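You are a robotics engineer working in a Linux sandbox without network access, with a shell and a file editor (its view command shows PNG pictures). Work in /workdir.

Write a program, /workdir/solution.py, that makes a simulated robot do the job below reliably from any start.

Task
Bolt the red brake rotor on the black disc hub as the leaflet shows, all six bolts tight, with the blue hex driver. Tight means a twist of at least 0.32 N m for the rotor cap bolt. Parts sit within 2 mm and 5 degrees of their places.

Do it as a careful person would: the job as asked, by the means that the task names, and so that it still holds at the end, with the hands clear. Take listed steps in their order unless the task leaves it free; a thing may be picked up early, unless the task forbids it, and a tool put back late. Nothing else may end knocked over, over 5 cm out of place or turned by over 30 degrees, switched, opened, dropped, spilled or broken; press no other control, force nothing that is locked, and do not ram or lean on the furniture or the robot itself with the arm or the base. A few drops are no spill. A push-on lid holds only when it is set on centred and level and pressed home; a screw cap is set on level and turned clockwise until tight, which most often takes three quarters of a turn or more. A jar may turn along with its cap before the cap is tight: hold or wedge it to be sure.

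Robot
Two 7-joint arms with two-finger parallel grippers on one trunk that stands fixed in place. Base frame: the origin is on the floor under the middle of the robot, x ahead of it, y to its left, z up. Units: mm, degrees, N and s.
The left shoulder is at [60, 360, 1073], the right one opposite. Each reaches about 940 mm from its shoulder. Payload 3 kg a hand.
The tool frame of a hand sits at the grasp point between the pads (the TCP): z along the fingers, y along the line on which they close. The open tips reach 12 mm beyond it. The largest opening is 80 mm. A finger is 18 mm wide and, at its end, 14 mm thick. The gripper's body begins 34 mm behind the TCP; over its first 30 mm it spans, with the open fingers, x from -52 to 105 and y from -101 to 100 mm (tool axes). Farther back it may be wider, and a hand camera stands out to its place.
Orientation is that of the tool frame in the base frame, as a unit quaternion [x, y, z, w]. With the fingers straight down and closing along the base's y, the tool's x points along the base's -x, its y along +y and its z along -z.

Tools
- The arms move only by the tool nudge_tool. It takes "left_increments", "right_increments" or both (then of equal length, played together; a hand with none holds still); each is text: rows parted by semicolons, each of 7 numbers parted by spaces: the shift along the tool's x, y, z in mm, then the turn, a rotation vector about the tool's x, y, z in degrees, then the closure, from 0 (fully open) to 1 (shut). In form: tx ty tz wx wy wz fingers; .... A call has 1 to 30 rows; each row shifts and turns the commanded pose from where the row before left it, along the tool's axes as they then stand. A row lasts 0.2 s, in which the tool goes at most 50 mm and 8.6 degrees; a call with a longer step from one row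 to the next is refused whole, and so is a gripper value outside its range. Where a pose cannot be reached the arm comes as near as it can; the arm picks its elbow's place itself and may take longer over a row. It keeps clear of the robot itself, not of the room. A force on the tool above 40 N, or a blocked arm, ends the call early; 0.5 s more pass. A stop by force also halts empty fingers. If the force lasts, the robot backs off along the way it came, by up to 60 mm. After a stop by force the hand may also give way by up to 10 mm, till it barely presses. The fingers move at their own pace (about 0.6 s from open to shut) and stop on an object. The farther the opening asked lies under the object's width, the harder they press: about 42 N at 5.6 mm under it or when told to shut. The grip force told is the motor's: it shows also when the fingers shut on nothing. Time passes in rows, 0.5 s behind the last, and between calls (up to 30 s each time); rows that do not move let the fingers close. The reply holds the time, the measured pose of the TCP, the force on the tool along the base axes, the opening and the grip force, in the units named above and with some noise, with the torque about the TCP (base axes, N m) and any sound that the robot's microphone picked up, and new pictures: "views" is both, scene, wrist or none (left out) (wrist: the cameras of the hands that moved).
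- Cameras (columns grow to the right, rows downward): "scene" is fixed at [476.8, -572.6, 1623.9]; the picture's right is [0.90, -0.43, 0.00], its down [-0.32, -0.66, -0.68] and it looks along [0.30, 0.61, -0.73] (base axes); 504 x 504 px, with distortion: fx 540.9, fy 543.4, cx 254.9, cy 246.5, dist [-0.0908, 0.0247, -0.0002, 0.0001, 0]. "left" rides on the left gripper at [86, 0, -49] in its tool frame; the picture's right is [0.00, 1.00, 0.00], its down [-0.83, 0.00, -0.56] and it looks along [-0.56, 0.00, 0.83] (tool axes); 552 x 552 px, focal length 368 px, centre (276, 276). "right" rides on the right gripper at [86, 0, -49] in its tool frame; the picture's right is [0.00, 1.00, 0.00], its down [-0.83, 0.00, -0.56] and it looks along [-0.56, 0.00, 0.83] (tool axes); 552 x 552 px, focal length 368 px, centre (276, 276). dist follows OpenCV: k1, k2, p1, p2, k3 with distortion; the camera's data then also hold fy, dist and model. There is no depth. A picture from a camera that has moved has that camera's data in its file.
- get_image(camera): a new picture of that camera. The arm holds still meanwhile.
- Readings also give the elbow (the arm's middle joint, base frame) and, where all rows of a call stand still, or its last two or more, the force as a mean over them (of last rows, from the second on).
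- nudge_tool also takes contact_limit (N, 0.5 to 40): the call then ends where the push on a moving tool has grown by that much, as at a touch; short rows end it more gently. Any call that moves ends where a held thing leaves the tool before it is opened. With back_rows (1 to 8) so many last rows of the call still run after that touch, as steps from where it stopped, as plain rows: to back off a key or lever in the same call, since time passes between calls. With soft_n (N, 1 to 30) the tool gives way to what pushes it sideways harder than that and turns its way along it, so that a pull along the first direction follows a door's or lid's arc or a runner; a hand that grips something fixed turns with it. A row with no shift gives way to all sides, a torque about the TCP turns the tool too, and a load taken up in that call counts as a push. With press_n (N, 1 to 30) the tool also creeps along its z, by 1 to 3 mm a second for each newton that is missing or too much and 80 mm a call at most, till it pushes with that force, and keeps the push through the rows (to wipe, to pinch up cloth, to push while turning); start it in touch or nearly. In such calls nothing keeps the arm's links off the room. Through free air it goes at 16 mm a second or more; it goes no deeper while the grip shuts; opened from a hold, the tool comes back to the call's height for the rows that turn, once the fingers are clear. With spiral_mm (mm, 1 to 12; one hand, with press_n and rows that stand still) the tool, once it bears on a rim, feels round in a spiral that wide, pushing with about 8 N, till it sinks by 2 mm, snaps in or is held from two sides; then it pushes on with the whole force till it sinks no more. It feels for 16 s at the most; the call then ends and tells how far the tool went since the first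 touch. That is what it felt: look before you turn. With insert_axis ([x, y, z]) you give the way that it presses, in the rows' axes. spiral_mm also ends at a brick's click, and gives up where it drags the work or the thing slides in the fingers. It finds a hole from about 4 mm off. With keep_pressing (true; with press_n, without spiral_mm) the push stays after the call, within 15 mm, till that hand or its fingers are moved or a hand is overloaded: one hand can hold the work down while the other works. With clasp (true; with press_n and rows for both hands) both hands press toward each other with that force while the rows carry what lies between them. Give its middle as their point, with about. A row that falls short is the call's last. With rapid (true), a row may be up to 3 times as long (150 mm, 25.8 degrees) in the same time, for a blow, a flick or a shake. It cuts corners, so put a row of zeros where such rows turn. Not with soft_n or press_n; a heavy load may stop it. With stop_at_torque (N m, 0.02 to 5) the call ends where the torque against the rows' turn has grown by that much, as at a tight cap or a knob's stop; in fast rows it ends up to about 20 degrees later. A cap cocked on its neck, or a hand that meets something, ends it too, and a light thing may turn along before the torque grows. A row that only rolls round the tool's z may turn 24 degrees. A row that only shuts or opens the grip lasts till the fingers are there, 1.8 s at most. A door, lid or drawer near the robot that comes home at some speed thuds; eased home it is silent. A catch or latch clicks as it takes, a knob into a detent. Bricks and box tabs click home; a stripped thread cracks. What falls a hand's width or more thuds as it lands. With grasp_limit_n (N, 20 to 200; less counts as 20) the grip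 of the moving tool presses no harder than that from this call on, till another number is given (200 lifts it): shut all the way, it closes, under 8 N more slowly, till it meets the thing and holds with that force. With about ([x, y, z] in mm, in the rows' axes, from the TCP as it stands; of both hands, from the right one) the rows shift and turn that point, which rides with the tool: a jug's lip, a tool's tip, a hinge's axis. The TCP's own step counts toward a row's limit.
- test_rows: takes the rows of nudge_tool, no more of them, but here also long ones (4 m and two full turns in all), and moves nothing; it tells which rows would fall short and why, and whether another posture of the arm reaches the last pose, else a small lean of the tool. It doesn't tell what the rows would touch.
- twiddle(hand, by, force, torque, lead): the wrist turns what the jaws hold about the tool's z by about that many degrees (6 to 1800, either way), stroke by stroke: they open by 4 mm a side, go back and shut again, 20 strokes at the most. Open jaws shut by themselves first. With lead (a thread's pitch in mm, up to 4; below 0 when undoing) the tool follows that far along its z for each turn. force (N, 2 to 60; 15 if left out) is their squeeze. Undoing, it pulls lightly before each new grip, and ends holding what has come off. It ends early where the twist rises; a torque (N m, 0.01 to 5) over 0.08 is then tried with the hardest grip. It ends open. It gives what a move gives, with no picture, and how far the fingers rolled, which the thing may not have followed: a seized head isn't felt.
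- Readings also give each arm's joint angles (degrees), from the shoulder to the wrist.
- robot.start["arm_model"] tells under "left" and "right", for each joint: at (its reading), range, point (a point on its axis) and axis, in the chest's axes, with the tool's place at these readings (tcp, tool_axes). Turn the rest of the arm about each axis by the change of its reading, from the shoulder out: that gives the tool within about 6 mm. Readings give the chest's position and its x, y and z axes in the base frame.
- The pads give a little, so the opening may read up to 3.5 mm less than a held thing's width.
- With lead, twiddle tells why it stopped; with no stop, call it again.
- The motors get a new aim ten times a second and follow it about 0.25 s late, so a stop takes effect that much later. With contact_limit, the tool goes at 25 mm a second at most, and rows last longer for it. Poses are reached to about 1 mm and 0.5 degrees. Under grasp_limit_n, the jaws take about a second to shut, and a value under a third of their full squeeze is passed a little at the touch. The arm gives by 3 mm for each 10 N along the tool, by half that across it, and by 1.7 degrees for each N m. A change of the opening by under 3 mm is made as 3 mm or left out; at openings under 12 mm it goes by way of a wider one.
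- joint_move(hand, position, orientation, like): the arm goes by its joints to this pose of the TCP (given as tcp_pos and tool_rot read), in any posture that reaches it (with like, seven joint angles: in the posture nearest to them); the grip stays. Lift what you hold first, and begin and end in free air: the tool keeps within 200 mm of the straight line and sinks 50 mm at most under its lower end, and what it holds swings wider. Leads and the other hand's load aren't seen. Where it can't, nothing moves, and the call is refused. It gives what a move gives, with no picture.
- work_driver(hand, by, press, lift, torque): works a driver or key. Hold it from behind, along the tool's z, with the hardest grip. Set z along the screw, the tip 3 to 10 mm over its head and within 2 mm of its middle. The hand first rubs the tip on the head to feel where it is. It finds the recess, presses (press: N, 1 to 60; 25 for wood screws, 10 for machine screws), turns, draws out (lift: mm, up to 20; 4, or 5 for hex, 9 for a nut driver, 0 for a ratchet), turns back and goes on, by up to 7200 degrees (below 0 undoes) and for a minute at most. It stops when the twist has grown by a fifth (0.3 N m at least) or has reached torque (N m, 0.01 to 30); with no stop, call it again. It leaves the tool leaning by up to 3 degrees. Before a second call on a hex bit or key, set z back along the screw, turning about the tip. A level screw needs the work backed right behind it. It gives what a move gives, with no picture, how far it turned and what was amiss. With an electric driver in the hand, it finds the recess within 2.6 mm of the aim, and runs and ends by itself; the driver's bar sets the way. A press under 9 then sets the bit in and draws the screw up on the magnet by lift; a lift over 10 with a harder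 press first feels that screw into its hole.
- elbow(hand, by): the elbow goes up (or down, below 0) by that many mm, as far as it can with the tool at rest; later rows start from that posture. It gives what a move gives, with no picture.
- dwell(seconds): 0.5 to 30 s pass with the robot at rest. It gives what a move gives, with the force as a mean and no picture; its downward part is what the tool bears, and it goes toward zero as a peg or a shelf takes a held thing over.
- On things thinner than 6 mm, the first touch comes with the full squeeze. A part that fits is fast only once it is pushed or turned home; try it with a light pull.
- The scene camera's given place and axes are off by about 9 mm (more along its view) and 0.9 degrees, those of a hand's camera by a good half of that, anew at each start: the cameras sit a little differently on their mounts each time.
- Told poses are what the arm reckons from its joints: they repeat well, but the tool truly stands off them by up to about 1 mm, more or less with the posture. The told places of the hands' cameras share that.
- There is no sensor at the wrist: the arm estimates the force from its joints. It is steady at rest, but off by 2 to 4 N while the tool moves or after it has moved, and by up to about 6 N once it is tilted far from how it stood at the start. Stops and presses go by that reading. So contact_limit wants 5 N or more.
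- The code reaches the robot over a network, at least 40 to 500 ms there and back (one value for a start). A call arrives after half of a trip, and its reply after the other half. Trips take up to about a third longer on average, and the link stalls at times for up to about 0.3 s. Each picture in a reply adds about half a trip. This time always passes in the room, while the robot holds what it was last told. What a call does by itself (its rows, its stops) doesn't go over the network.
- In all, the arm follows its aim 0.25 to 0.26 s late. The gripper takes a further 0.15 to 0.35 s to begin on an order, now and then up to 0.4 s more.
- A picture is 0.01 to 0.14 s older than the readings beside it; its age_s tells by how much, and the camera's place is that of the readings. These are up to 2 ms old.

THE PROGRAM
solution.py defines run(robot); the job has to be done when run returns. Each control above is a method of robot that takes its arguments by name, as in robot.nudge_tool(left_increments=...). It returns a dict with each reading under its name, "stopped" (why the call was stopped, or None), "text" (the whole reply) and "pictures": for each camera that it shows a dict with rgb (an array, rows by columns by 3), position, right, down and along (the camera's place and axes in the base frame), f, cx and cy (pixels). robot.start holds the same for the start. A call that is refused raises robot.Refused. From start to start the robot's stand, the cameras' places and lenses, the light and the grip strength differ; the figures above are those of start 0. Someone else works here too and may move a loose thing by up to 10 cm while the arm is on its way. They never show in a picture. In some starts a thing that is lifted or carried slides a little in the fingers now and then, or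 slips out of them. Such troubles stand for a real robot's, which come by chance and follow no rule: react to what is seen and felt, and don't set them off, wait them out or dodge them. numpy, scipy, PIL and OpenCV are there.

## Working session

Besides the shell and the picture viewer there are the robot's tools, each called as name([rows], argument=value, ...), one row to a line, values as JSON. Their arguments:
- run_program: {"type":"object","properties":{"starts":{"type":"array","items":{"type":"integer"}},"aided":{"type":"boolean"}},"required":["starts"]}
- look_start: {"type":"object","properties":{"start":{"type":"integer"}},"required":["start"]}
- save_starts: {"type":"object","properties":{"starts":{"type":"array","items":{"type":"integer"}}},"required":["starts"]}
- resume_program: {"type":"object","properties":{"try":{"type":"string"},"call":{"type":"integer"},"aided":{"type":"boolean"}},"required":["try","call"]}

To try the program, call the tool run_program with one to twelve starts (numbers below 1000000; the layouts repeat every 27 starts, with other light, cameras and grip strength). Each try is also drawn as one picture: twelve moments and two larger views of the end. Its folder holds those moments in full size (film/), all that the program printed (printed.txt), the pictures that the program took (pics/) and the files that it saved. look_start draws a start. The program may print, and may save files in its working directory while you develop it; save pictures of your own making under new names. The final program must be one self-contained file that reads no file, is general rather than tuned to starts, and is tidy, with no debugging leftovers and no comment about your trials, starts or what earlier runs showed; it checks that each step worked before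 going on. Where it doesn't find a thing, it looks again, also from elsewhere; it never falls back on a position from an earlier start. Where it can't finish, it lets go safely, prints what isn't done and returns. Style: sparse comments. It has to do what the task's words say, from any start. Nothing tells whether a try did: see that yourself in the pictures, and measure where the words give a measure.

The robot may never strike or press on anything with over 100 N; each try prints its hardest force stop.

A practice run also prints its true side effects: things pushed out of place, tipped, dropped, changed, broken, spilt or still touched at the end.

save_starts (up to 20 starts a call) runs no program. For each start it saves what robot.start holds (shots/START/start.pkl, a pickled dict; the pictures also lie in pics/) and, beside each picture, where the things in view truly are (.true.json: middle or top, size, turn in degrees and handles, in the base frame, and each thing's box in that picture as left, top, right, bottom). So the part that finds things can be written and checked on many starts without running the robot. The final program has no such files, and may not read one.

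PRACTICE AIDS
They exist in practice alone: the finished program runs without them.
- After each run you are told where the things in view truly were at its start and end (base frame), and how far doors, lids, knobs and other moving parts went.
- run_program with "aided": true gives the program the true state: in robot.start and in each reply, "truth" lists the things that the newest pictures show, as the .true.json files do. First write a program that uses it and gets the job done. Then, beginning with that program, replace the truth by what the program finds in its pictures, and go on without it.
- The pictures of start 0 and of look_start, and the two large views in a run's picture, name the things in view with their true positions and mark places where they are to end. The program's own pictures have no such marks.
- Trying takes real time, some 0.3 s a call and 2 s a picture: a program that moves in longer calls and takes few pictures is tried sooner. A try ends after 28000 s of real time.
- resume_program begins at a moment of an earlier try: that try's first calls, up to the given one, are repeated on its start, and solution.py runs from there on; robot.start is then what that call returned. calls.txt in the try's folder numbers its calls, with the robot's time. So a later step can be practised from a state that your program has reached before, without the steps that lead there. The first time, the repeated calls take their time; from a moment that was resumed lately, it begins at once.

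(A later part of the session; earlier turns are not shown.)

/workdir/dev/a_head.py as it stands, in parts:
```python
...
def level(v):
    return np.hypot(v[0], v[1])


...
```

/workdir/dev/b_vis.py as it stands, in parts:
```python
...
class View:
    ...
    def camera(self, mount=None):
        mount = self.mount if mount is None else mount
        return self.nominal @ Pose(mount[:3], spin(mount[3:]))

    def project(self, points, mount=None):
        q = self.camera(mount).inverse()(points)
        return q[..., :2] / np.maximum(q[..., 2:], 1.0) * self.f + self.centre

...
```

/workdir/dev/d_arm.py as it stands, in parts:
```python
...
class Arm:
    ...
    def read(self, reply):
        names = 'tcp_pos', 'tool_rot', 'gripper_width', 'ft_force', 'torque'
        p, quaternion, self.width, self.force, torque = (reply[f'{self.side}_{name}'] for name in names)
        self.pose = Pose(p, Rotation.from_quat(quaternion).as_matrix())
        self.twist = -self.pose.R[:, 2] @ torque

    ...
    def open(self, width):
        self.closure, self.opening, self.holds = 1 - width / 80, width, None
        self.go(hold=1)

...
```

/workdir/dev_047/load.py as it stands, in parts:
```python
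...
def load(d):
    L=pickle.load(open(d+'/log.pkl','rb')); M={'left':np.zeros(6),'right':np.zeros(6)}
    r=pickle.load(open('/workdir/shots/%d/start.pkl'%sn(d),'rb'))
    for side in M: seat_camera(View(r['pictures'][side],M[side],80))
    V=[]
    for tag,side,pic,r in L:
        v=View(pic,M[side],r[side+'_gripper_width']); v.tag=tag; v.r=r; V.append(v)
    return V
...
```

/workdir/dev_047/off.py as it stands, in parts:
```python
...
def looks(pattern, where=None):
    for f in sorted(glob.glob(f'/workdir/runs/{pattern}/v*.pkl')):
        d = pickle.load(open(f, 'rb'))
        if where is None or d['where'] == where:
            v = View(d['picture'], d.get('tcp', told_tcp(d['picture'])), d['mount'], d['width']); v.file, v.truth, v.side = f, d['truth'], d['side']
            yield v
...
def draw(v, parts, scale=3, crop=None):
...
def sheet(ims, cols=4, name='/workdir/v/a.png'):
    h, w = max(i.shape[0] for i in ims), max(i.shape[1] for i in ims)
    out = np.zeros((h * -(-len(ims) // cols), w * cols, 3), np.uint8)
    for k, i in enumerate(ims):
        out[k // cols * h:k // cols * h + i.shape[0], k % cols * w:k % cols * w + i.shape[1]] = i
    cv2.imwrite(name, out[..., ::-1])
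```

```bash
cd /workdir; cp -r dev dev_050; sed -n 1,200p runs/050_start172/trace.txt | grep -v "TRUE rotor cap" | cut -c1-210 | sed -n 60,200p
```

```text
  43   79.3     r go 3 <819.90 -36.40 896.40 y-156.97 t39.88> e [0.13 0.14 0.02] f [1.70 0.20 0.60] tw 0.05 w 80.10 g 0.00  
  44   80.7     r go 1 <819.90 -36.40 896.40 y-156.97 t39.88> e [0.13 0.14 0.02] f [1.70 0.20 0.60] tw 0.04 w 38.30 g 0.00  
  45   85.0     r go 18 <823.60 -34.40 917.40 y-157.66 t39.71> e [ 1.07  0.97 -6.98] f [1.30 -0.60 -19.30] tw -0.11 w 40.70 g 17.70  
  45   85.0 borne 19.90 40.70
  46   91.0     r go 22 <714.80 -26.10 924.50 y-157.14 t39.59> e [-1.13 -0.35  0.17] f [1.90 1.00 -18.10] tw -0.22 w 39.60 g 17.70  
  47   93.0     r go 6 <715.70 4.10 924.10 y-157.14 t39.59> e [-0.23 -0.15 -0.23] f [1.90 -0.10 -17.60] tw -0.02 w 39.60 g 17.30  
  48   97.5     r go 23 <704.80 -4.80 909.70 y-158.17 t40.26> e [0. 0. 0.] f [-3.30 -4.70 -8.80] tw 0.03 w 38.70 g 1.40 stopped in row 16 (right hand): the held thing left the tool; the commanded pose is now th
  49   99.8     r go 8 <690.00 -8.60 897.80 y-157.39 t40.46> e [-0.17 -1.88  2.42] f [-4.30 -7.30 -3.60] tw -0.29 w 39.20 g 3.20  
  50  101.1     r go 3 <690.10 -8.10 898.10 y-156.89 t40.18> e [-0.07 -1.38  2.72] f [-5.40 -8.90 -2.50] tw -0.27 w 39.40 g 3.20  
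  51  102.4     r go 3 <689.80 -8.00 897.30 y-156.87 t40.12> e [-0.37 -1.28  1.92] f [-7.30 -10.60 -0.90] tw -0.20 w 39.40 g 3.10  
  52  103.7     r go 3 <689.90 -7.90 897.00 y-156.93 t39.77> e [-0.27 -1.18  1.62] f [-9.00 -11.80 0.60] tw -0.27 w 39.60 g 3.90  
  53  105.0     r go 3 <690.00 -7.70 897.10 y-157.24 t39.90> e [-0.17 -0.98  1.72] f [-9.00 -13.10 2.10] tw -0.14 w 39.60 g 4.50  
  54  106.4     r go 3 <690.80 -5.60 895.20 y-157.02 t39.91> e [ 0.63  1.12 -0.18] f [-6.90 -10.50 0.70] tw -0.02 w 39.40 g 3.40  
  55  109.4     r go 1 <690.80 -5.20 893.80 y-156.05 t39.68> e [ 0.63  1.52 -1.58] f [0.50 -0.20 0.80] tw -0.00 w 80.10 g 0.10  
  56  112.6     r go 12 <663.40 -14.00 924.50 y-156.05 t39.68> e [-0.16  4.05 -5.36] f [1.50 0.50 1.30] tw -0.17 w 80.10 g 0.00  
  56  112.6 ##### TROUBLE the fingers do not come free of the hub
  56  112.6 ===== trouble
  57  112.6         NOW red brake rotor [810.00 140.00 838.00] -70.00 0 [837.00 839.00]
  57  112.6         NOW black disc hub [722.00 -9.00 877.00] -82.00 0 [809.00 945.00]
  57  112.6         NOW blue hex driver [850.00 -220.00 871.00] -90.00 0 [809.00 933.00]
  58  112.6         NOW red brake rotor [810.00 140.00 838.00] -70.00 0 [837.00 839.00]
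  58  112.6         NOW black disc hub [722.00 -9.00 877.00] -82.00 0 [809.00 945.00]
  58  112.6         NOW blue hex driver [850.00 -220.00 871.00] -90.00 0 [809.00 933.00]
  59  115.0     l go 1 <400.20 399.90 1149.60 y179.89 t0.11> e [-0.2  0.8 -0.4] f [0.40 1.20 0.90] tw -0.09 w 80.10 g 0.00  
  60  116.0     l go 1 <399.00 400.70 1149.70 y179.77 t0.11> e [-1.   0.7 -0.3] f [0.70 1.30 1.20] tw -0.07 w 80.10 g 0.10  
  61  116.9     r go 1 <663.40 -13.90 924.50 y-156.05 t39.68> e [0.  0.1 0. ] f [1.40 0.60 1.20] tw -0.17 w 80.10 g 0.10  
  62  120.3     r go 13 <400.70 -400.50 1149.80 y-179.77 t0.00> e [ 0.7 -0.5 -0.2] f [0.40 0.40 -0.30] tw -0.08 w 80.10 g 0.10  
  63  123.0     l go 10 <593.20 150.70 1135.30 y170.71 t0.36> e [-0.85  0.27 -0.09] f [0.50 2.50 0.90] tw -0.03 w 80.10 g 0.10  
  64  123.0     look 17 e [-0.85  0.27 -0.09] [-0.26 -0.08 -0.04]
  64  123.0         TRUE black disc hub [722.00 -9.00 877.00] -82.00 0 [809.00 945.00]
  65  125.5     l go 7 <608.90 177.30 1135.20 y-150.20 t0.23> e [-0.26  0.51 -0.19] f [-0.40 0.80 1.60] tw -0.05 w 80.10 g 0.10  
  66  125.5     look 18 e [-0.26  0.51 -0.19] [ 0.06 -0.24  0.04]
  67  128.6     l go 9 <751.20 157.60 954.20 y163.57 t11.94> e [-0.52  0.41 -0.5 ] f [0.80 1.70 1.90] tw -0.01 w 80.10 g 0.10  
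  68  128.6     look 19 e [-0.52  0.41 -0.5 ] [ 0.09 -0.1  -0.03]
  69  131.8     l go 11 <785.70 111.00 967.00 y-146.17 t0.36> e [ 0.06  0.55 -0.46] f [0.70 0.00 1.30] tw -0.14 w 80.10 g 0.00  
  70  131.8     look 20 e [ 0.06  0.55 -0.46] [-0.01  0.36  0.21]
  71  136.3     l go 17 <805.50 178.40 967.70 y113.67 t0.11> e [-0.    0.18  0.24] f [0.40 1.20 0.60] tw -0.24 w 80.10 g 0.00  
  72  136.3     look 21 e [-0.    0.18  0.24] [ 0.14  0.11 -0.  ]
  72  136.3 hunted <810.72 140.64 838.29 y-8.31 t0.46>
  72  136.3 rotor <810.69 140.67 839.01 y-10.04 t0.04>
  73  142.0     l go 12 <401.00 400.00 1149.90 y179.89 t0.34> e [ 1.   0.  -0.1] f [-1.20 0.00 -0.30] tw -0.09 w 80.10 g 0.00  
  74  144.5     r go 9 <573.40 -184.30 1074.90 y-173.35 t0.26> e [0.16 0.22 0.58] f [1.10 -0.40 0.00] tw -0.12 w 80.10 g 0.00  
  75  144.5     look 22 e [0.16 0.22 0.58] [-0.17 -0.02  0.12]
  76  146.9     r go 6 <652.30 -220.10 958.70 y-166.58 t14.71> e [-0.06 -0.3  -0.07] f [0.70 -0.40 -0.20] tw -0.04 w 80.10 g 0.00  
  77  146.9     look 23 e [-0.06 -0.3  -0.07] [0.06 0.28 0.08]
  78  150.1     r go 11 <696.60 -170.60 976.60 y143.28 t0.11> e [-0.18  0.19  0.08] f [-0.50 0.70 -0.70] tw 0.02 w 80.10 g 0.00  
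  79  150.1     look 24 e [-0.18  0.19  0.08] [ 0.07 -0.13 -0.04]
  80  154.8     r go 18 <721.50 -246.50 976.60 y-106.67 t0.23> e [-0.46  0.34  0.08] f [0.80 0.70 0.30] tw -0.02 w 80.10 g 0.00  
  81  154.8     look 25 e [-0.46  0.34  0.08] [ 0.19 -0.14 -0.08]
  81  154.8 rack <740.29 -199.62 826.92 y-0.12 t0.00>
  82  158.3     r go 12 <693.00 -203.90 1135.10 y-177.94 t0.32> e [ 0.23 -0.02  0.78] f [0.50 0.20 -0.30] tw -0.03 w 80.10 g 0.00  
  83  158.3     look 26 e [ 0.23 -0.02  0.78] [-0.13 -0.24  0.2 ]
  84  160.6     r go 6 <700.70 -45.20 1134.10 y159.49 t0.16> e [-0.02 -0.1  -0.22] f [0.40 0.60 0.00] tw -0.01 w 80.10 g 0.00  
  85  160.6     look 27 e [-0.02 -0.1  -0.22] [-0.04 -0.12 -0.11]
  86  164.7     r go 15 <848.60 -247.00 1015.50 y-100.75 t4.15> e [-0.02  0.4  -0.85] f [1.00 0.10 0.50] tw -0.04 w 80.10 g 0.10  
  87  164.7     look 28 e [-0.02  0.4  -0.85] [ 0.23  0.08 -0.27]
  88  167.8     r go 10 <837.00 -233.40 1016.10 y-160.29 t2.08> e [ 0.02 -0.2  -0.29] f [0.70 -0.40 -0.40] tw 0.01 w 80.10 g 0.10  
  89  167.8     look 29 e [ 0.02 -0.2  -0.29] [-0.17 -0.14  0.2 ]
  89  167.8 handle <850.17 -219.56 922.71 y-90.15 t0.00> 0.99
  89  167.8 driver <850.17 -219.56 922.71 y-90.15 t0.00>
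  90  170.6     r go 8 <710.90 -58.80 1155.60 y-166.90 t0.26> e [ 0.06 -0.03  0.28] f [-0.10 -0.40 -0.20] tw -0.05 w 80.10 g 0.00  
  91  170.6     look 30 e [ 0.06 -0.03  0.28] [0.06 0.19 0.07]
  92  172.9     r go 6 <696.30 -10.90 1019.70 y177.69 t7.80> e [-0.62  0.19  0.29] f [0.70 0.10 0.50] tw -0.01 w 80.10 g 0.10  
  93  172.9     look 31 e [-0.62  0.19  0.29] [ 0.24  0.2  -0.1 ]
  94  175.9     r go 10 <707.70 -30.60 1019.40 y-122.19 t8.01> e [ 0.41  0.14 -0.01] f [0.90 0.90 -0.40] tw -0.10 w 80.10 g 0.00  
  95  175.9     look 32 e [ 0.41  0.14 -0.01] [ 0.11  0.08 -0.06]
  95  175.9 hub <721.83 -8.57 929.82 y-21.96 t0.00> 0.96 0.64
  95  175.9 hub <721.83 -8.57 929.82 y-21.96 t0.00>
  95  175.9 ===== survey
  95  175.9 place [706.83   0.43 929.82] 5.57
  96  177.5     r go 1 <707.70 -30.60 1019.40 y-122.19 t8.01> e [ 0.2   0.07 -0.  ] f [0.90 0.90 -0.40] tw -0.10 w 80.10 g 0.10  
  97  180.4     r go 11 <681.20 -31.10 930.50 y-151.57 t40.00> e [ 0.23 -0.83 -0.27] f [1.40 0.50 0.50] tw 0.22 w 80.10 g 0.10  
  98  180.4     look 33 e [ 0.23 -0.83 -0.27] [-0.2  -0.17  0.21]
  98  180.4 seen hub <722.31 -9.15 929.88 y-21.96 t0.00> 0.63 moved [ 0.48 -0.58  0.06] tried 0
  99  184.7     r go 16 <706.80 -17.70 896.70 y-151.66 t39.98> e [-0.2  -0.41  0.34] f [0.60 0.00 -0.70] tw 0.26 w 80.10 g 0.00  
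 100  185.9     r go 2 <706.70 -17.70 896.70 y-151.66 t39.98> e [-0.3  -0.41  0.34] f [0.50 0.00 -0.70] tw 0.25 w 80.10 g 0.10  
 101  187.2     r go 3 <707.10 -17.40 896.70 y-152.07 t39.74> e [ 0.1  -0.11  0.34] f [0.70 0.50 0.00] tw 0.26 w 80.10 g 0.10  
 102  189.3     r go 1 <707.20 -17.30 896.80 y-152.03 t39.89> e [ 0.2  -0.01  0.44] f [0.70 0.60 0.00] tw 0.27 w 38.50 g 0.10  
 103  193.6     r go 18 <710.60 -14.80 918.20 y-152.09 t39.64> e [ 0.95  1.08 -6.16] f [0.70 1.00 -18.50] tw 0.00 w 38.50 g 0.10  
 103  193.6 borne 18.50 38.50
 104  195.0     r go 3 <717.30 -3.10 917.50 y-152.17 t39.62> e [ 1.05  0.47 -6.8 ] f [1.90 -0.30 -17.60] tw 0.17 w 38.50 g 0.00  
 105  196.1     r go 2 <717.40 6.00 918.20 y-152.09 t39.64> e [ 1.15  0.57 -6.1 ] f [0.90 -0.20 -17.90] tw -0.01 w 38.50 g 0.00  
 106  201.4     r go 23 <697.50 -4.30 898.80 y-152.07 t39.74> e [ 2.45  1.53 -5.56] f [3.60 0.00 -15.50] tw 0.10 w 38.50 g 0.10  
 107  203.1     r go 5 <692.80 -6.40 895.40 y-152.03 t39.89> e [1.28 1.3  0.04] f [2.50 0.60 0.90] tw 0.05 w 38.50 g 0.00  
 108  204.4     r go 3 <691.90 -7.30 894.80 y-152.07 t39.74> e [ 0.38  0.4  -0.56] f [2.20 0.50 0.70] tw 0.02 w 38.50 g 0.10  
 109  205.8     r go 3 <691.90 -7.20 894.70 y-152.07 t39.74> e [ 0.38  0.5  -0.66] f [2.30 0.50 0.60] tw 0.01 w 38.50 g 0.10  
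 110  207.1     r go 1 <691.70 -7.30 894.50 y-152.38 t40.33> e [-0.01  0.15 -0.53] f [1.80 -0.30 0.30] tw 0.00 w 79.60 g 0.10  
 111  210.2     r go 12 <665.60 -21.90 930.40 y-152.38 t40.33> e [-0.37 -0.63  0.57] f [1.30 0.60 0.60] tw -0.11 w 79.60 g 0.00  
 111  210.2 ===== move_hub
 112  213.5     r go 13 <398.10 -400.10 1148.00 y179.77 t0.73> e [-1.9 -0.1 -2. ] f [0.90 0.20 -0.70] tw -0.03 w 79.60 g 0.00  
 113  217.8     l go 14 <683.90 0.30 1019.70 y-178.97 t8.02> e [-0.71  0.23  0.4 ] f [1.10 0.50 0.60] tw -0.19 w 80.10 g 0.10  
 114  217.8     look 34 e [-0.71  0.23  0.4 ] [ 0.12 -0.02  0.02]
 114  217.8         TRUE red brake rotor [810.00 141.00 838.00] -71.00 0 [837.00 839.00]
 114  217.8         TRUE black disc hub [709.00 3.00 877.00] -82.00 0 [809.00 945.00]
 115  220.8     l go 10 <695.70 19.70 1019.00 y120.75 t8.07> e [ 0.29  0.21 -0.3 ] f [0.70 0.90 -0.60] tw -0.04 w 80.10 g 0.00  
 116  220.8     look 35 e [ 0.29  0.21 -0.3 ] [-0.03 -0.12 -0.17]
 116  220.8 hub <709.86 2.91 930.06 y-21.56 t0.00> 1.00 0.63
 117  222.8     l go 1 <695.70 19.60 1019.00 y120.75 t8.07> e [ 0.15  0.   -0.15] f [0.70 0.80 -0.60] tw -0.06 w 27.50 g 0.10  
 118  222.8 grip <-52.07 48.56 2.00 y47.00 t0.00> -8.29 -8.29
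 119  226.9     l go 16 <767.70 197.40 870.60 y37.09 t0.11> e [-0.16 -0.15 -0.42] f [-0.30 1.20 1.40] tw -0.03 w 27.50 g 0.10  
 120  226.9     look 36 e [-0.16 -0.15 -0.42] [0.09 0.05 0.14]
 120  226.9 seen rotor <810.44 141.01 838.02 y-10.59 t0.15> 0.74 moved [-0.25  0.34 -0.99] tried 0
 121  229.6     l go 8 <767.50 197.90 840.30 y36.62 t0.11> e [-0.68 -0.41  0.17] f [1.10 0.90 0.40] tw -0.02 w 27.50 g 0.00  
 122  230.9     l go 1 <767.60 198.00 840.70 y36.11 t0.23> e [-0.58 -0.31  0.57] f [0.90 2.10 2.20] tw -0.01 w 17.40 g 23.00  
 123  231.9     l go 1 <767.60 198.00 840.70 y36.11 t0.23> e [-0.58 -0.31  0.57] f [1.00 2.10 2.10] tw -0.02 w 17.40 g 23.10  
 124  233.6     l go 5 <768.50 198.00 860.30 y36.22 t0.41> e [ 0.27 -0.31  0.17] f [-1.20 1.90 -0.90] tw -0.20 w 17.40 g 23.10  
 125  237.3     l go 15 <678.70 67.10 964.70 y25.65 t0.11> e [-0.58 -0.11  0.64] f [0.60 1.30 1.10] tw -0.04 w 17.40 g 23.00  
 126  237.3     look 37 e [-0.58 -0.11  0.64] [ 0.12 -0.03  0.09]
 126  237.3         TRUE red brake rotor [710.00 3.00 962.00] -81.00 0 [961.00 963.00]
 126  237.3 seen rotor <709.38 3.34 961.59 y-21.04 t0.47> 0.60 moved [-0.01  0.49 -0.99] tried 0
 127  240.4     l go 10 <680.10 67.70 942.30 y25.07 t0.36> e [0.36 0.75 1.42] f [2.10 1.20 -0.30] tw -0.09 w 17.40 g 23.20  
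 128  240.4     look 38 e [0.36 0.75 1.42] [-0.1   0.09  0.04]
 128  240.4         TRUE red brake rotor [711.00 4.00 940.00] -82.00 1 [938.00 942.00]
 128  240.4 seen rotor <710.63 3.85 939.79 y-21.63 t0.10> 0.61 moved [0.38 0.17 0.23] tried 0
 129  242.9     l go 3 <678.80 65.50 938.80 y25.07 t0.36> e [-0.46 -1.24 -0.23] f [2.20 1.50 1.40] tw -0.20 w 17.40 g 23.00  
 130  246.5     l go 15 <678.90 66.30 931.80 y25.07 t0.51> e [0. 0. 0.] f [0.40 1.10 1.70] tw -0.19 w 17.40 g 22.80 stopped in row 14 (left hand): the force on the tool changed by as much as was asked; the comm
 131  247.8     l go 3 <679.20 66.30 931.60 y24.82 t0.57> e [-0.06 -0.44  1.07] f [-2.90 3.70 4.10] tw -0.28 w 17.40 g 22.50  
 131  247.8 set -2.68 <709.49 2.32 929.38 y-21.85 t0.23>
 131  247.8 ##### TROUBLE the rotor does not come to rest on the hub
 131  247.8 ===== trouble
 132  247.8         NOW red brake rotor [710.00 2.00 933.00] -82.00 3 [928.00 938.00]
 132  247.8         NOW black disc hub [709.00 3.00 877.00] -82.00 0 [809.00 945.00]
 132  247.8         NOW blue hex driver [850.00 -220.00 871.00] -90.00 0 [809.00 933.00]
 133  247.8         NOW red brake rotor [710.00 2.00 933.00] -82.00 3 [928.00 938.00]
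 133  247.8         NOW black disc hub [709.00 3.00 877.00] -82.00 0 [809.00 945.00]
 133  247.8         NOW blue hex driver [850.00 -220.00 871.00] -90.00 0 [809.00 933.00]
 134  252.2     l go 15 <767.40 198.30 899.60 y36.00 t0.69> e [-0.2  0.3 -1.1] f [0.60 1.60 0.70] tw -0.16 w 17.40 g 23.00  
 135  259.0     l go 30 <767.50 198.00 840.00 y36.00 t0.16> e [-0.1   0.   -1.67] f [-0.30 2.10 2.30] tw -0.06 w 17.40 g 23.00  
 136  259.9     l go 1 <767.60 197.90 839.00 y36.00 t0.23> e [ 0.  -0.1 -0.7] f [1.00 1.20 3.10] tw -0.06 w 17.40 g 23.30  
 137  261.0     l go 1 <767.80 198.80 838.20 y36.47 t0.36> e [ 0.2  0.8 -1.5] f [1.00 1.60 1.90] tw -0.08 w 28.40 g 0.20  
 138  266.2     l go 22 <400.20 399.30 1148.90 y-179.66 t0.26> e [ 0.2 -0.7 -1.1] f [0.50 1.50 -0.60] tw -0.03 w 28.40 g 0.10  
 139  267.1     r go 1 <398.40 -400.60 1147.90 y179.77 t0.41> e [ 0.3 -0.5 -0.1] f [0.90 -0.70 -0.60] tw 0.01 w 79.60 g 0.10  
 140  268.0     r go 1 <399.90 -400.00 1150.10 y179.77 t0.23> e [-0.1  0.   0.1] f [1.20 -0.50 -0.70] tw -0.13 w 79.60 g 0.30  
 141  270.7     l go 10 <595.00 149.90 1133.90 y171.05 t0.26> e [ 0.95 -0.53 -1.49] f [-0.20 1.40 0.80] tw -0.21 w 28.40 g 0.10  
 142  270.7     look 39 e [ 0.95 -0.53 -1.49] [0.22 0.02 0.27]
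 142  270.7         TRUE red brake rotor [812.00 142.00 841.00] -69.00 6 [827.00 854.00]
 143  273.2     l go 7 <609.40 176.50 1134.20 y-150.34 t0.36> e [ 0.24 -0.29 -1.19] f [1.00 2.90 1.60] tw -0.09 w 28.40 g 0.10  
 144  273.2     look 40 e [ 0.24 -0.29 -1.19] [-0.1   0.21 -0.05]
 145  276.2     l go 9 <759.60 164.50 946.30 y164.16 t12.05> e [ 0.14  0.2  -0.4 ] f [0.30 0.70 0.20] tw -0.34 w 28.40 g 0.00  
 146  276.2     look 41 e [ 0.14  0.2  -0.4 ] [ 0.04 -0.01 -0.22]
 147  279.5     l go 11 <794.10 117.90 959.30 y-145.56 t0.16> e [ 0.14 -0.08 -0.16] f [0.00 1.40 0.10] tw -0.18 w 28.40 g 0.10  
```

```bash
cd /workdir; cat dev/drop1.py; ls -d runs/04[3-9]*; ls -la --time-style=full-iso runs/050_start172/ | head -8; ls runs/048*/ | head -30
```

```text
import random
def drop_run(robot):
    job = Job(robot); arm = job.right
    while not job.mounted:
        s = job.next_step(); s(); mark(job, s.__name__)
    def sweep():
        mid = (job.at['rack'].p + job.at['hub'].p) / 2; mid[2] = job.board
        for shift, roll in ((vec(), -20), (vec(), 50), (vec(30, 90), 110), (vec(30, 90), -10), (vec(0, -110), 10), (vec(60, 0), 170)):
            arm.look_at(mid + shift, 300, roll)
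    for k in range(6):
        job.take_bolt()
        mark(job, 'take_bolt')
        goal = Pose(job.hole(k) + UP * 18 - job.place.R @ job.bolt.p, job.place.R)
        rows, send, aim = [], arm.send, arm.aim
        arm.send = lambda r, **o: rows.extend(r)
        arm.travel(goal, mm=30)
        del arm.send
        at = random.randrange(0, len(rows))
        arm.holds, arm.closure = None, 1 - 13.5 / 80
        rows = rows[:at + 3]
        text = '; '.join(' '.join(f'{v:.4f}' for v in (*row, 1.0 if i < at - 1 else 1 - 20 / 80)) for i, row in enumerate(rows))
        arm.read(robot.nudge_tool(right_increments=text)); arm.aim = arm.pose
        dbg('dropped', at, len(rows), arm.pose)
        if k in (2, 5):
            arm.open(80); sweep()
            mark(job, 'swept')
    found = {str(t['centre']): t for l in LOG[-6:] for t in l['truth'] if 'bolt' in t['name']}
    for t in found.values():
        dbg('LIES', t['centre'], t['yaw'], t['tilt'], 'r', level(t['centre'] - job.at['hub'].p), 'rack', job.at['rack'].inverse()(t['centre']))
        if t['centre'][2] > 700:
            out = bearing(t['centre'] - job.at['hub'].p)
            for turn in (-25, 25):
                roll = wrap(out + 180 + turn - bearing(t['centre'] - arm.shoulder) - 45) + 45
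                try:
                    arm.look_at(np.array(t['centre'], float), 220, float(np.clip(roll, -100, 190)))
                except Trouble as e:
                    dbg('no look', e)
    mark(job, 'end')
    arm.park()
_run = drop_run
runs/045_start150
runs/046_start160
runs/046_start161
runs/046_start162
runs/046_start163
runs/046_start164
runs/046_start165
runs/046_start166
runs/046_start167
runs/046_start168
runs/046_start169
runs/046_start170
runs/046_start171
runs/047_start160
runs/047_start171
runs/048_start160
runs/049_start163
runs/049_start165
total 98416
drwxr-xr-x   4 agent agent    4096 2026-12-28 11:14:45.220346929 +0000 .
drwxr-xr-x 162 agent agent    4096 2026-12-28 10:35:40.184261220 +0000 ..
-rw-r--r--   1 agent agent   14909 1970-01-01 00:00:00.000000000 +0000 calls.txt
drwxr-xr-x   2 agent agent    4096 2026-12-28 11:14:44.980346921 +0000 film
-rw-r--r--   1 agent agent 1190231 1970-01-01 00:00:00.000000000 +0000 film.png
drwxr-xr-x   2 agent agent   12288 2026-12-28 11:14:11.142450190 +0000 pics
-rw-r--r--   1 agent agent     200 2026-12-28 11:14:16.884588338 +0000 printed.txt
calls.txt
film
film.png
pics
printed.txt
solution.py
trace.txt
```

```bash
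cd /workdir; for f in $(grep -l LIES runs/*/trace.txt); do echo $f; grep -E "LIES|dropped" $f | cut -c12-150; done; cat runs/048_start160/printed.txt | tail -5
```

```text
dict_keys(['stopped', 'text', 'every row is in reach', 'truth', 'pictures']) every row is in reach
[ 590. -170.  837.] -180:ok+ -160:--+ -140:ok -120:ok -100:ok -80:ok+ -60:ok+ -40:ok+ -20:ok+ 0:ok+ 20:ok+ 40:ok+ 60:ok+ 80:--+ 100:--+ 120:ok+ 140:ok+ 160:ok+
[ 740. -220.  837.] -180:ok+ -160:ok+ -140:ok -120:ok -100:ok+ -80:ok+ -60:ok+ -40:-- -20:-- 0:-- 20:-- 40:-- 60:-- 80:ok 100:ok+ 120:ok+ 140:ok+ 160:ok+
[ 700. -170.  900.] -180:ok+ -160:--+ -140:ok -120:-- -100:ok -80:ok+ -60:ok+ -40:-- -20:-- 0:-- 20:-- 40:-- 60:-- 80:-- 100:ok+ 120:--+ 140:ok+ 160:ok+
[ 850. -220.  900.] -180:ok+ -160:--+ -140:ok -120:ok -100:ok+ -80:-- -60:-- -40:-- -20:-- 0:-- 20:-- 40:-- 60:-- 80:-- 100:-- 120:ok+ 140:ok+ 160:ok+
```

```bash
cd /workdir; grep -l -i "dropped" runs/*/trace.txt runs/*/printed.txt 2>/dev/null; ls -d runs/03[4-9]* runs/04[0-5]* | tr '\n' ' '; echo; grep -E "NOW|TROUBLE" runs/046_start169/trace.txt | head -20; ls runs/046_start169 | tr '\n' ' '
```

```text
runs/037_start141/trace.txt
runs/037_start142/trace.txt
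runs/037_start145/trace.txt
runs/037_start146/trace.txt
runs/037_start147/trace.txt
runs/042_start151/trace.txt
runs/042_start152/trace.txt
runs/042_start153/trace.txt
runs/042_start154/trace.txt
runs/042_start155/trace.txt
runs/042_start156/trace.txt
runs/042_start157/trace.txt
runs/042_start158/trace.txt
runs/042_start159/trace.txt
runs/049_start163/trace.txt
runs/049_start165/trace.txt
runs/034_start121 runs/034_start123 runs/034_start127 runs/034_start129 runs/034_start132 runs/034_start133 runs/035_start120 runs/035_start121 runs/035_start123 runs/035_start126 runs/035_start127 runs/035_start129 runs/035_start132 runs/035_start133 runs/036_start123 runs/036_start127 runs/036_start129 runs/036_start132 runs/036_start133 runs/037_start140 runs/037_start141 runs/037_start142 runs/037_start143 runs/037_start144 runs/037_start145 runs/037_start146 runs/037_start147 runs/039_start129 runs/039_start143 runs/039_start150 runs/039_start151 runs/039_start152 runs/039_start153 runs/039_start154 runs/039_start155 runs/039_start156 runs/039_start157 runs/039_start158 runs/039_start159 runs/040_start143 runs/041_start129 runs/041_start143 runs/042_start150 runs/042_start151 runs/042_start152 runs/042_start153 runs/042_start154 runs/042_start155 runs/042_start156 runs/042_start157 runs/042_start158 runs/042_start159 runs/045_start150 
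 120  196.2 ##### TROUBLE the bolt is not in the fingers
 121  196.2         NOW red brake rotor [685.00 20.00 931.00] -90.00 0 [930.00 932.00]
 121  196.2         NOW rotor cap bolt [626.00 -68.00 816.00] -47.00 2 [809.00 822.00]
 121  196.2         NOW rotor cap bolt [705.00 30.00 936.00] -80.00 0 [929.00 942.00]
 121  196.2         NOW rotor cap bolt [684.00 -2.00 936.00] -10.00 0 [929.00 942.00]
 121  196.2         NOW black disc hub [685.00 20.00 877.00] -90.00 0 [809.00 945.00]
 121  196.2         NOW blue hex driver [700.00 -170.00 871.00] -90.00 0 [809.00 933.00]
 122  196.2         NOW red brake rotor [685.00 20.00 931.00] -90.00 0 [930.00 932.00]
 122  196.2         NOW rotor cap bolt [626.00 -68.00 816.00] -47.00 2 [809.00 822.00]
 122  196.2         NOW rotor cap bolt [705.00 30.00 936.00] -80.00 0 [929.00 942.00]
 122  196.2         NOW rotor cap bolt [684.00 -2.00 936.00] -10.00 0 [929.00 942.00]
 122  196.2         NOW black disc hub [685.00 20.00 877.00] -90.00 0 [809.00 945.00]
 122  196.2         NOW blue hex driver [700.00 -170.00 871.00] -90.00 0 [809.00 933.00]
 152  246.1 ##### TROUBLE the bolt is not where it should be
 153  246.1         NOW red brake rotor [685.00 20.00 931.00] -90.00 0 [930.00 932.00]
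 153  246.1         NOW rotor cap bolt [626.00 -68.00 815.00] -47.00 0 [809.00 822.00]
 153  246.1         NOW rotor cap bolt [705.00 30.00 936.00] -80.00 0 [929.00 942.00]
 153  246.1         NOW rotor cap bolt [684.00 -2.00 936.00] -10.00 0 [929.00 942.00]
 153  246.1         NOW black disc hub [685.00 20.00 877.00] -90.00 0 [809.00 945.00]
 153  246.1         NOW blue hex driver [700.00 -170.00 871.00] -90.00 0 [809.00 933.00]
calls.txt film film.png pics printed.txt solution.py state_0033_survey.pkl state_0069_mount_rotor.pkl state_0079_take_bolt.pkl state_0088_start_bolt.pkl state_0090_check_bolt.pkl state_0100_take_bolt.pkl state_0107_start_bolt.pkl state_0109_check_bolt.pkl state_0119_take_bolt.pkl state_0120_trouble.pkl state_0150_survey.pkl state_0152_trouble.pkl state_0182_survey.pkl state_0184_trouble.pkl state_0214_survey.pkl state_0216_trouble.pkl state_0246_survey.pkl state_0248_trouble.pkl state_0278_survey.pkl state_0280_trouble.pkl trace.txt v000.pkl v001.pkl v002.pkl v003.pkl v004.pkl v005.pkl v006.pkl v007.pkl v008.pkl v009.pkl v010.pkl v011.pkl v012.pkl v013.pkl v014.pkl v015.pkl v016.pkl v017.pkl v018.pkl v019.pkl v020.pkl v021.pkl v022.pkl v023.pkl v024.pkl v025.pkl v026.pkl v027.pkl v028.pkl v029.pkl v030.pkl v031.pkl v032.pkl v033.pkl v034.pkl v035.pkl v036.pkl v037.pkl v038.pkl v039.pkl v040.pkl v041.pkl v042.pkl v043.pkl v044.pkl v045.pkl v046.pkl v047.pkl v048.pkl v049.pkl v050.pkl v051.pkl v052.pkl v053.pkl v054.pkl v055.pkl v056.pkl v057.pkl v058.pkl v059.pkl v060.pkl v061.pkl v062.pkl v063.pkl v064.pkl v065.pkl v066.pkl v067.pkl v068.pkl v069.pkl v070.pkl v071.pkl v072.pkl v073.pkl v074.pkl v075.pkl v076.pkl v077.pkl v078.pkl v079.pkl v080.pkl v081.pkl v082.pkl v083.pkl v084.pkl v085.pkl v086.pkl v087.pkl v088.pkl v089.pkl v090.pkl v091.pkl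 v092.pkl v093.pkl v094.pkl v095.pkl v096.pkl v097.pkl 
```

```bash
cd /workdir; for d in runs/037_start14[12567] runs/042_start15*; do echo $d; grep -i -E "dropped" $d/trace.txt | cut -c12-100 | tr '\n' ';'; echo; done; sed -n '/def drop_run/,$p' runs/042_start151/solution.py 2>/dev/null | head -50
```

```text
runs/037_start141
 dropped 2 5 <689.18 -169.23 977.94 y-170.24 t0.11>; dropped 4 7 <686.76 -90.90 978.37 y-154.82 t0.36>; dropped 5 8 <673.63 -46.77 978.81 y-146.76 t0.26>; dropped 1 4 <690.92 -86.98 953.55 y-60.51 t0.00>; dropped 2 5 <690.86 -58.96 977.75 y-70.21 t0.11>;
runs/037_start142
 dropped 7 10 <634.75 -110.25 979.82 y-131.48 t0.23>; dropped 2 5 <587.78 -192.54 979.65 y-170.36 t0.26>; dropped 10 13 <651.42 -6.77 978.52 y-108.30 t0.57>;
runs/037_start145
 dropped 11 14 <713.09 -45.31 979.72 y-100.87 t0.36>; dropped 14 16 <732.34 11.10 958.54 y-93.49 t0.23>; dropped 15 16 <693.31 13.61 958.50 y-93.24 t0.16>; dropped 6 9 <727.07 -81.29 978.82 y-76.76 t0.23>; dropped 10 11 <729.68 -9.49 958.30 y-93.24 t0.26>;
runs/037_start146
 dropped 14 16 <655.36 34.00 957.09 y-93.08 t0.47>; dropped 7 10 <683.96 -62.48 979.59 y-131.48 t0.26>; dropped 5 8 <675.18 -100.14 979.05 y-155.99 t0.11>; dropped 10 13 <659.12 76.95 978.83 y-93.73 t0.00>; dropped 0 3 <689.50 -105.91 929.18 y-70.21 t0.00>;
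runs/037_start147
 dropped 7 10 <638.09 -112.24 979.33 y-131.33 t0.36>; dropped 2 5 <589.85 -192.82 979.88 y-170.13 t0.11>;
runs/042_start150

runs/042_start151
 DROPPED rotor 7 11 <603.30 83.80 980.00 y80.18 t0.32>;
runs/042_start152
 DROPPED rotor 1 5 <588.30 181.40 979.50 y97.22 t0.34>;
runs/042_start153
 DROPPED rotor 5 9 <633.10 97.90 979.30 y84.32 t0.26>;
runs/042_start154
 DROPPED rotor 8 12 <665.30 -14.90 965.60 y76.68 t0.26>;
runs/042_start155
 DROPPED rotor 4 8 <695.10 83.10 979.10 y88.38 t0.32>;
runs/042_start156
 DROPPED rotor 6 10 <617.70 102.50 979.10 y82.87 t0.26>;
runs/042_start157
 DROPPED rotor 0 4 <640.10 132.70 956.80 y97.13 t0.16>;
runs/042_start158
 DROPPED rotor 8 12 <637.30 15.00 978.20 y80.51 t0.11>;
runs/042_start159
 DROPPED rotor 6 10 <617.80 101.10 980.20 y82.71 t0.32>;
def drop_run(robot):
    job = Job(robot); arm = job.left
    try:
        while True:
            s = job.next_step(); s(); mark(job, s.__name__)
    except Trouble as t:
        arm.let_go(); arm.park()
        job.surveyed = False
        failed(job, t)
    arm.look_at(vec(720, 180, 840), 380, -10)
    t = [t for t in STATE['truth'] if 'red brake' in t['name']]
    if t:
        for turn in ((0, 12), (-50,), (50,)):
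            arm.look_at(np.array(t[0]['centre'], float), 235, *turn)
    arm.park()
_run = drop_run
```

```bash
cd /workdir; cat > /tmp/a.py <<'E'
exec(open('/workdir/dev/off.py').read())
import os
for d in sorted(glob.glob('runs/042_start15*')) + sorted(glob.glob('runs/037_start14[12567]')):
    fs = sorted(glob.glob(d + '/v*.pkl'))
    last = {}
    hub = None
    for f in fs[-14:]:
        t = pickle.load(open(f, 'rb'))['truth']
        for x in t:
            if 'cap bolt' in x['name']: last[str(x['centre'])] = x
            if 'hub' in x['name']: hub = np.array(x['centre'], float)
    print(d, len(fs), hub)
    for x in last.values():
        print('    ', x['centre'], x.get('yaw'), x.get('tilt'), x.get('foot_top_z'), 'r %.0f' % level(x['centre'] - hub) if hub is not None else '')
print(x)
E
python3 /tmp/a.py
```

```text
runs/042_start150 39 [835. -30. 877.]
     [740.0, -186.0, 825.0] -90.0 0 [819.0, 832.0] r 183
     [740.0, -214.0, 825.0] -90.0 0 [819.0, 832.0] r 207
     [740.0, -242.0, 825.0] -90.0 0 [819.0, 832.0] r 232
     [740.0, -270.0, 825.0] -90.0 0 [819.0, 832.0] r 258
     [740.0, -130.0, 825.0] -90.0 0 [819.0, 832.0] r 138
     [740.0, -158.0, 825.0] -90.0 0 [819.0, 832.0] r 159
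runs/042_start151 22 [660.  51. 877.]
     [690.0, -80.0, 825.0] -90.0 0 [819.0, 832.0] r 134
     [690.0, -108.0, 825.0] -90.0 0 [819.0, 832.0] r 162
     [690.0, -136.0, 825.0] -90.0 0 [819.0, 832.0] r 189
     [690.0, -164.0, 825.0] -90.0 0 [819.0, 832.0] r 217
     [690.0, -192.0, 825.0] -90.0 0 [819.0, 832.0] r 245
     [690.0, -220.0, 825.0] -90.0 0 [819.0, 832.0] r 273
runs/042_start152 21 [685.  20. 877.]
     [590.0, -80.0, 825.0] -90.0 0 [819.0, 832.0] r 138
     [590.0, -108.0, 825.0] -90.0 0 [819.0, 832.0] r 159
     [590.0, -136.0, 825.0] -90.0 0 [819.0, 832.0] r 183
     [590.0, -164.0, 825.0] -90.0 0 [819.0, 832.0] r 207
     [590.0, -192.0, 825.0] -90.0 0 [819.0, 832.0] r 232
     [590.0, -220.0, 825.0] -90.0 0 [819.0, 832.0] r 258
runs/042_start153 22 [698.  39. 877.]
     [640.0, -80.0, 825.0] -90.0 0 [819.0, 832.0] r 132
     [640.0, -108.0, 825.0] -90.0 0 [819.0, 832.0] r 158
     [640.0, -136.0, 825.0] -90.0 0 [819.0, 832.0] r 184
     [640.0, -164.0, 825.0] -90.0 0 [819.0, 832.0] r 211
     [640.0, -192.0, 825.0] -90.0 0 [819.0, 832.0] r 238
     [640.0, -220.0, 825.0] -90.0 0 [819.0, 832.0] r 265
runs/042_start154 21 [736. -30. 877.]
     [640.0, -130.0, 825.0] -90.0 0 [819.0, 832.0] r 139
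     [640.0, -158.0, 825.0] -90.0 0 [819.0, 832.0] r 160
     [640.0, -186.0, 825.0] -90.0 0 [819.0, 832.0] r 183
     [640.0, -214.0, 825.0] -90.0 0 [819.0, 832.0] r 208
     [640.0, -242.0, 825.0] -90.0 0 [819.0, 832.0] r 233
     [640.0, -270.0, 825.0] -90.0 0 [819.0, 832.0] r 258
runs/042_start155 22 [708.   1. 877.]
     [740.0, -130.0, 825.0] -90.0 0 [819.0, 832.0] r 135
     [740.0, -158.0, 825.0] -90.0 0 [819.0, 832.0] r 162
     [740.0, -186.0, 825.0] -90.0 0 [819.0, 832.0] r 190
     [740.0, -214.0, 825.0] -90.0 0 [819.0, 832.0] r 217
     [740.0, -242.0, 825.0] -90.0 0 [819.0, 832.0] r 245
     [740.0, -270.0, 825.0] -90.0 0 [819.0, 832.0] r 273
runs/042_start156 22 [658.  54. 877.]
     [690.0, -80.0, 825.0] -90.0 0 [819.0, 832.0] r 138
     [690.0, -108.0, 825.0] -90.0 0 [819.0, 832.0] r 165
     [690.0, -136.0, 825.0] -90.0 0 [819.0, 832.0] r 193
     [690.0, -164.0, 825.0] -90.0 0 [819.0, 832.0] r 220
     [690.0, -192.0, 825.0] -90.0 0 [819.0, 832.0] r 248
     [690.0, -220.0, 825.0] -90.0 0 [819.0, 832.0] r 276
runs/042_start157 21 [735. -30. 877.]
     [640.0, -130.0, 825.0] -90.0 0 [819.0, 832.0] r 138
     [640.0, -158.0, 825.0] -90.0 0 [819.0, 832.0] r 159
     [640.0, -186.0, 825.0] -90.0 0 [819.0, 832.0] r 183
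     [640.0, -214.0, 825.0] -90.0 0 [819.0, 832.0] r 207
     [640.0, -242.0, 825.0] -90.0 0 [819.0, 832.0] r 232
     [640.0, -270.0, 825.0] -90.0 0 [819.0, 832.0] r 258
runs/042_start158 22 [709.   5. 877.]
     [740.0, -130.0, 825.0] -90.0 0 [819.0, 832.0] r 139
     [740.0, -158.0, 825.0] -90.0 0 [819.0, 832.0] r 166
     [740.0, -186.0, 825.0] -90.0 0 [819.0, 832.0] r 193
     [740.0, -214.0, 825.0] -90.0 0 [819.0, 832.0] r 221
     [740.0, -242.0, 825.0] -90.0 0 [819.0, 832.0] r 249
     [740.0, -270.0, 825.0] -90.0 0 [819.0, 832.0] r 277
runs/042_start159 22 [659.  51. 877.]
     [690.0, -80.0, 825.0] -90.0 0 [819.0, 832.0] r 135
     [690.0, -108.0, 825.0] -90.0 0 [819.0, 832.0] r 162
     [690.0, -136.0, 825.0] -90.0 0 [819.0, 832.0] r 190
     [690.0, -164.0, 825.0] -90.0 0 [819.0, 832.0] r 217
     [690.0, -192.0, 825.0] -90.0 0 [819.0, 832.0] r 245
     [690.0, -220.0, 825.0] -90.0 0 [819.0, 832.0] r 273
runs/037_start141 38 [655.  99. 877.]
     [690.0, -30.0, 825.0] -90.0 0 [819.0, 832.0] r 134
     [690.0, -58.0, 825.0] -90.0 0 [819.0, 832.0] r 161
     [690.0, -86.0, 825.0] -90.0 0 [819.0, 832.0] r 188
     [690.0, -114.0, 825.0] -90.0 0 [819.0, 832.0] r 216
     [690.0, -142.0, 825.0] -90.0 0 [819.0, 832.0] r 244
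     [690.0, -170.0, 825.0] -90.0 0 [819.0, 832.0] r 271
     [733.0, -107.0, 815.0] -88.0 180 [809.0, 822.0] r 220
     [689.0, -142.0, 825.0] -90.0 0 [819.0, 832.0] r 243
     [691.0, -86.0, 825.0] -90.0 0 [819.0, 832.0] r 188
runs/037_start142 35 [685.  20. 877.]
     [590.0, -80.0, 825.0] -90.0 0 [819.0, 832.0] r 138
     [590.0, -108.0, 825.0] -90.0 0 [819.0, 832.0] r 159
     [590.0, -136.0, 825.0] -90.0 0 [819.0, 832.0] r 183
     [590.0, -164.0, 825.0] -90.0 0 [819.0, 832.0] r 207
     [590.0, -192.0, 825.0] -90.0 0 [819.0, 832.0] r 232
     [590.0, -220.0, 825.0] -90.0 0 [819.0, 832.0] r 258
     [634.0, -126.0, 815.0] -57.0 0 [809.0, 822.0] r 155
     [578.0, -191.0, 815.0] -91.0 180 [809.0, 822.0] r 237
     [634.0, -53.0, 815.0] -48.0 0 [809.0, 822.0] r 89
runs/037_start145 39 [712.   1. 877.]
     [740.0, -130.0, 825.0] -90.0 0 [819.0, 832.0] r 134
     [740.0, -214.0, 825.0] -90.0 0 [819.0, 832.0] r 217
     [740.0, -242.0, 825.0] -90.0 0 [819.0, 832.0] r 245
     [740.0, -270.0, 825.0] -90.0 0 [819.0, 832.0] r 272
     [740.0, -158.0, 825.0] -90.0 0 [819.0, 832.0] r 161
     [740.0, -186.0, 825.0] -90.0 0 [819.0, 832.0] r 189
     [720.0, -106.0, 815.0] -37.0 0 [809.0, 822.0] r 107
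     [729.0, -8.0, 935.0] -3.0 82 [929.0, 941.0] r 19
     [144.0, 535.0, 6.0] -17.0 180 [0.0, 13.0] r 780
     [735.0, -136.0, 833.0] -96.0 0 [827.0, 840.0] r 139
     [730.0, -7.0, 935.0] -5.0 83 [929.0, 941.0] r 20
runs/037_start146 38 [658.  53. 877.]
     [690.0, -80.0, 825.0] -90.0 0 [819.0, 832.0] r 137
     [690.0, -108.0, 825.0] -90.0 0 [819.0, 832.0] r 164
     [690.0, -136.0, 825.0] -90.0 0 [819.0, 832.0] r 192
     [690.0, -164.0, 825.0] -90.0 0 [819.0, 832.0] r 219
     [690.0, -192.0, 825.0] -90.0 0 [819.0, 832.0] r 247
     [690.0, -220.0, 825.0] -90.0 0 [819.0, 832.0] r 275
     [675.0, -85.0, 815.0] 75.0 180 [809.0, 822.0] r 139
     [667.0, -133.0, 812.0] -50.0 75 [805.0, 820.0] r 186
     [690.0, -203.0, 830.0] -50.0 75 [824.0, 837.0] r 258
runs/037_start147 29 [685.  20. 877.]
     [590.0, -80.0, 825.0] -90.0 0 [819.0, 832.0] r 138
     [590.0, -108.0, 825.0] -90.0 0 [819.0, 832.0] r 159
     [590.0, -136.0, 825.0] -90.0 0 [819.0, 832.0] r 183
     [590.0, -164.0, 825.0] -90.0 0 [819.0, 832.0] r 207
     [590.0, -192.0, 825.0] -90.0 0 [819.0, 832.0] r 232
     [590.0, -220.0, 825.0] -90.0 0 [819.0, 832.0] r 258
     [617.0, -159.0, 815.0] -68.0 0 [809.0, 822.0] r 191
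     [591.0, -184.0, 830.0] -49.0 75 [824.0, 837.0] r 225
{'name': 'rotor cap bolt', 'centre': [591.0, -184.0, 830.0], 'size': [8.0, 8.0, 13.0], 'yaw': -49.0, 'tilt': 75, 'foot_top_z': [824.0, 837.0]}
```

```bash
cd /workdir; cat > /tmp/a.py <<'E'
exec(open('/workdir/dev/off.py').read())
ims=[]
for pat in ('037_start14[12567]', '046_start169'):
  for v in looks(pat):
    for t in v.truth:
        if 'cap bolt' in t['name'] and (t['centre'][2] not in (825, 936, 931)) and t['centre'][2] > 700 and t['centre'][2] < 940:
            c = np.array(t['centre'], float)
            d = np.linalg.norm(v.camera().p - c)
            uv = v.project(c)
            if (uv > 20).all() and (uv < 530).all() and d > 130 and (t['centre'][2] < 816 or t['tilt']):
                im = draw(v, [], 4, (c, 24)).copy()
                cv2.putText(im, '%s t%s d%.0f' % (v.file[23:26], t['tilt'], d), (2, 12), 0, .45, (255, 255, 0))
                ims.append(im)
print(len(ims))
sheet(ims[::max(1, len(ims) // 48)][:48], 8)
E
python3 /tmp/a.py
```

```text
117
```

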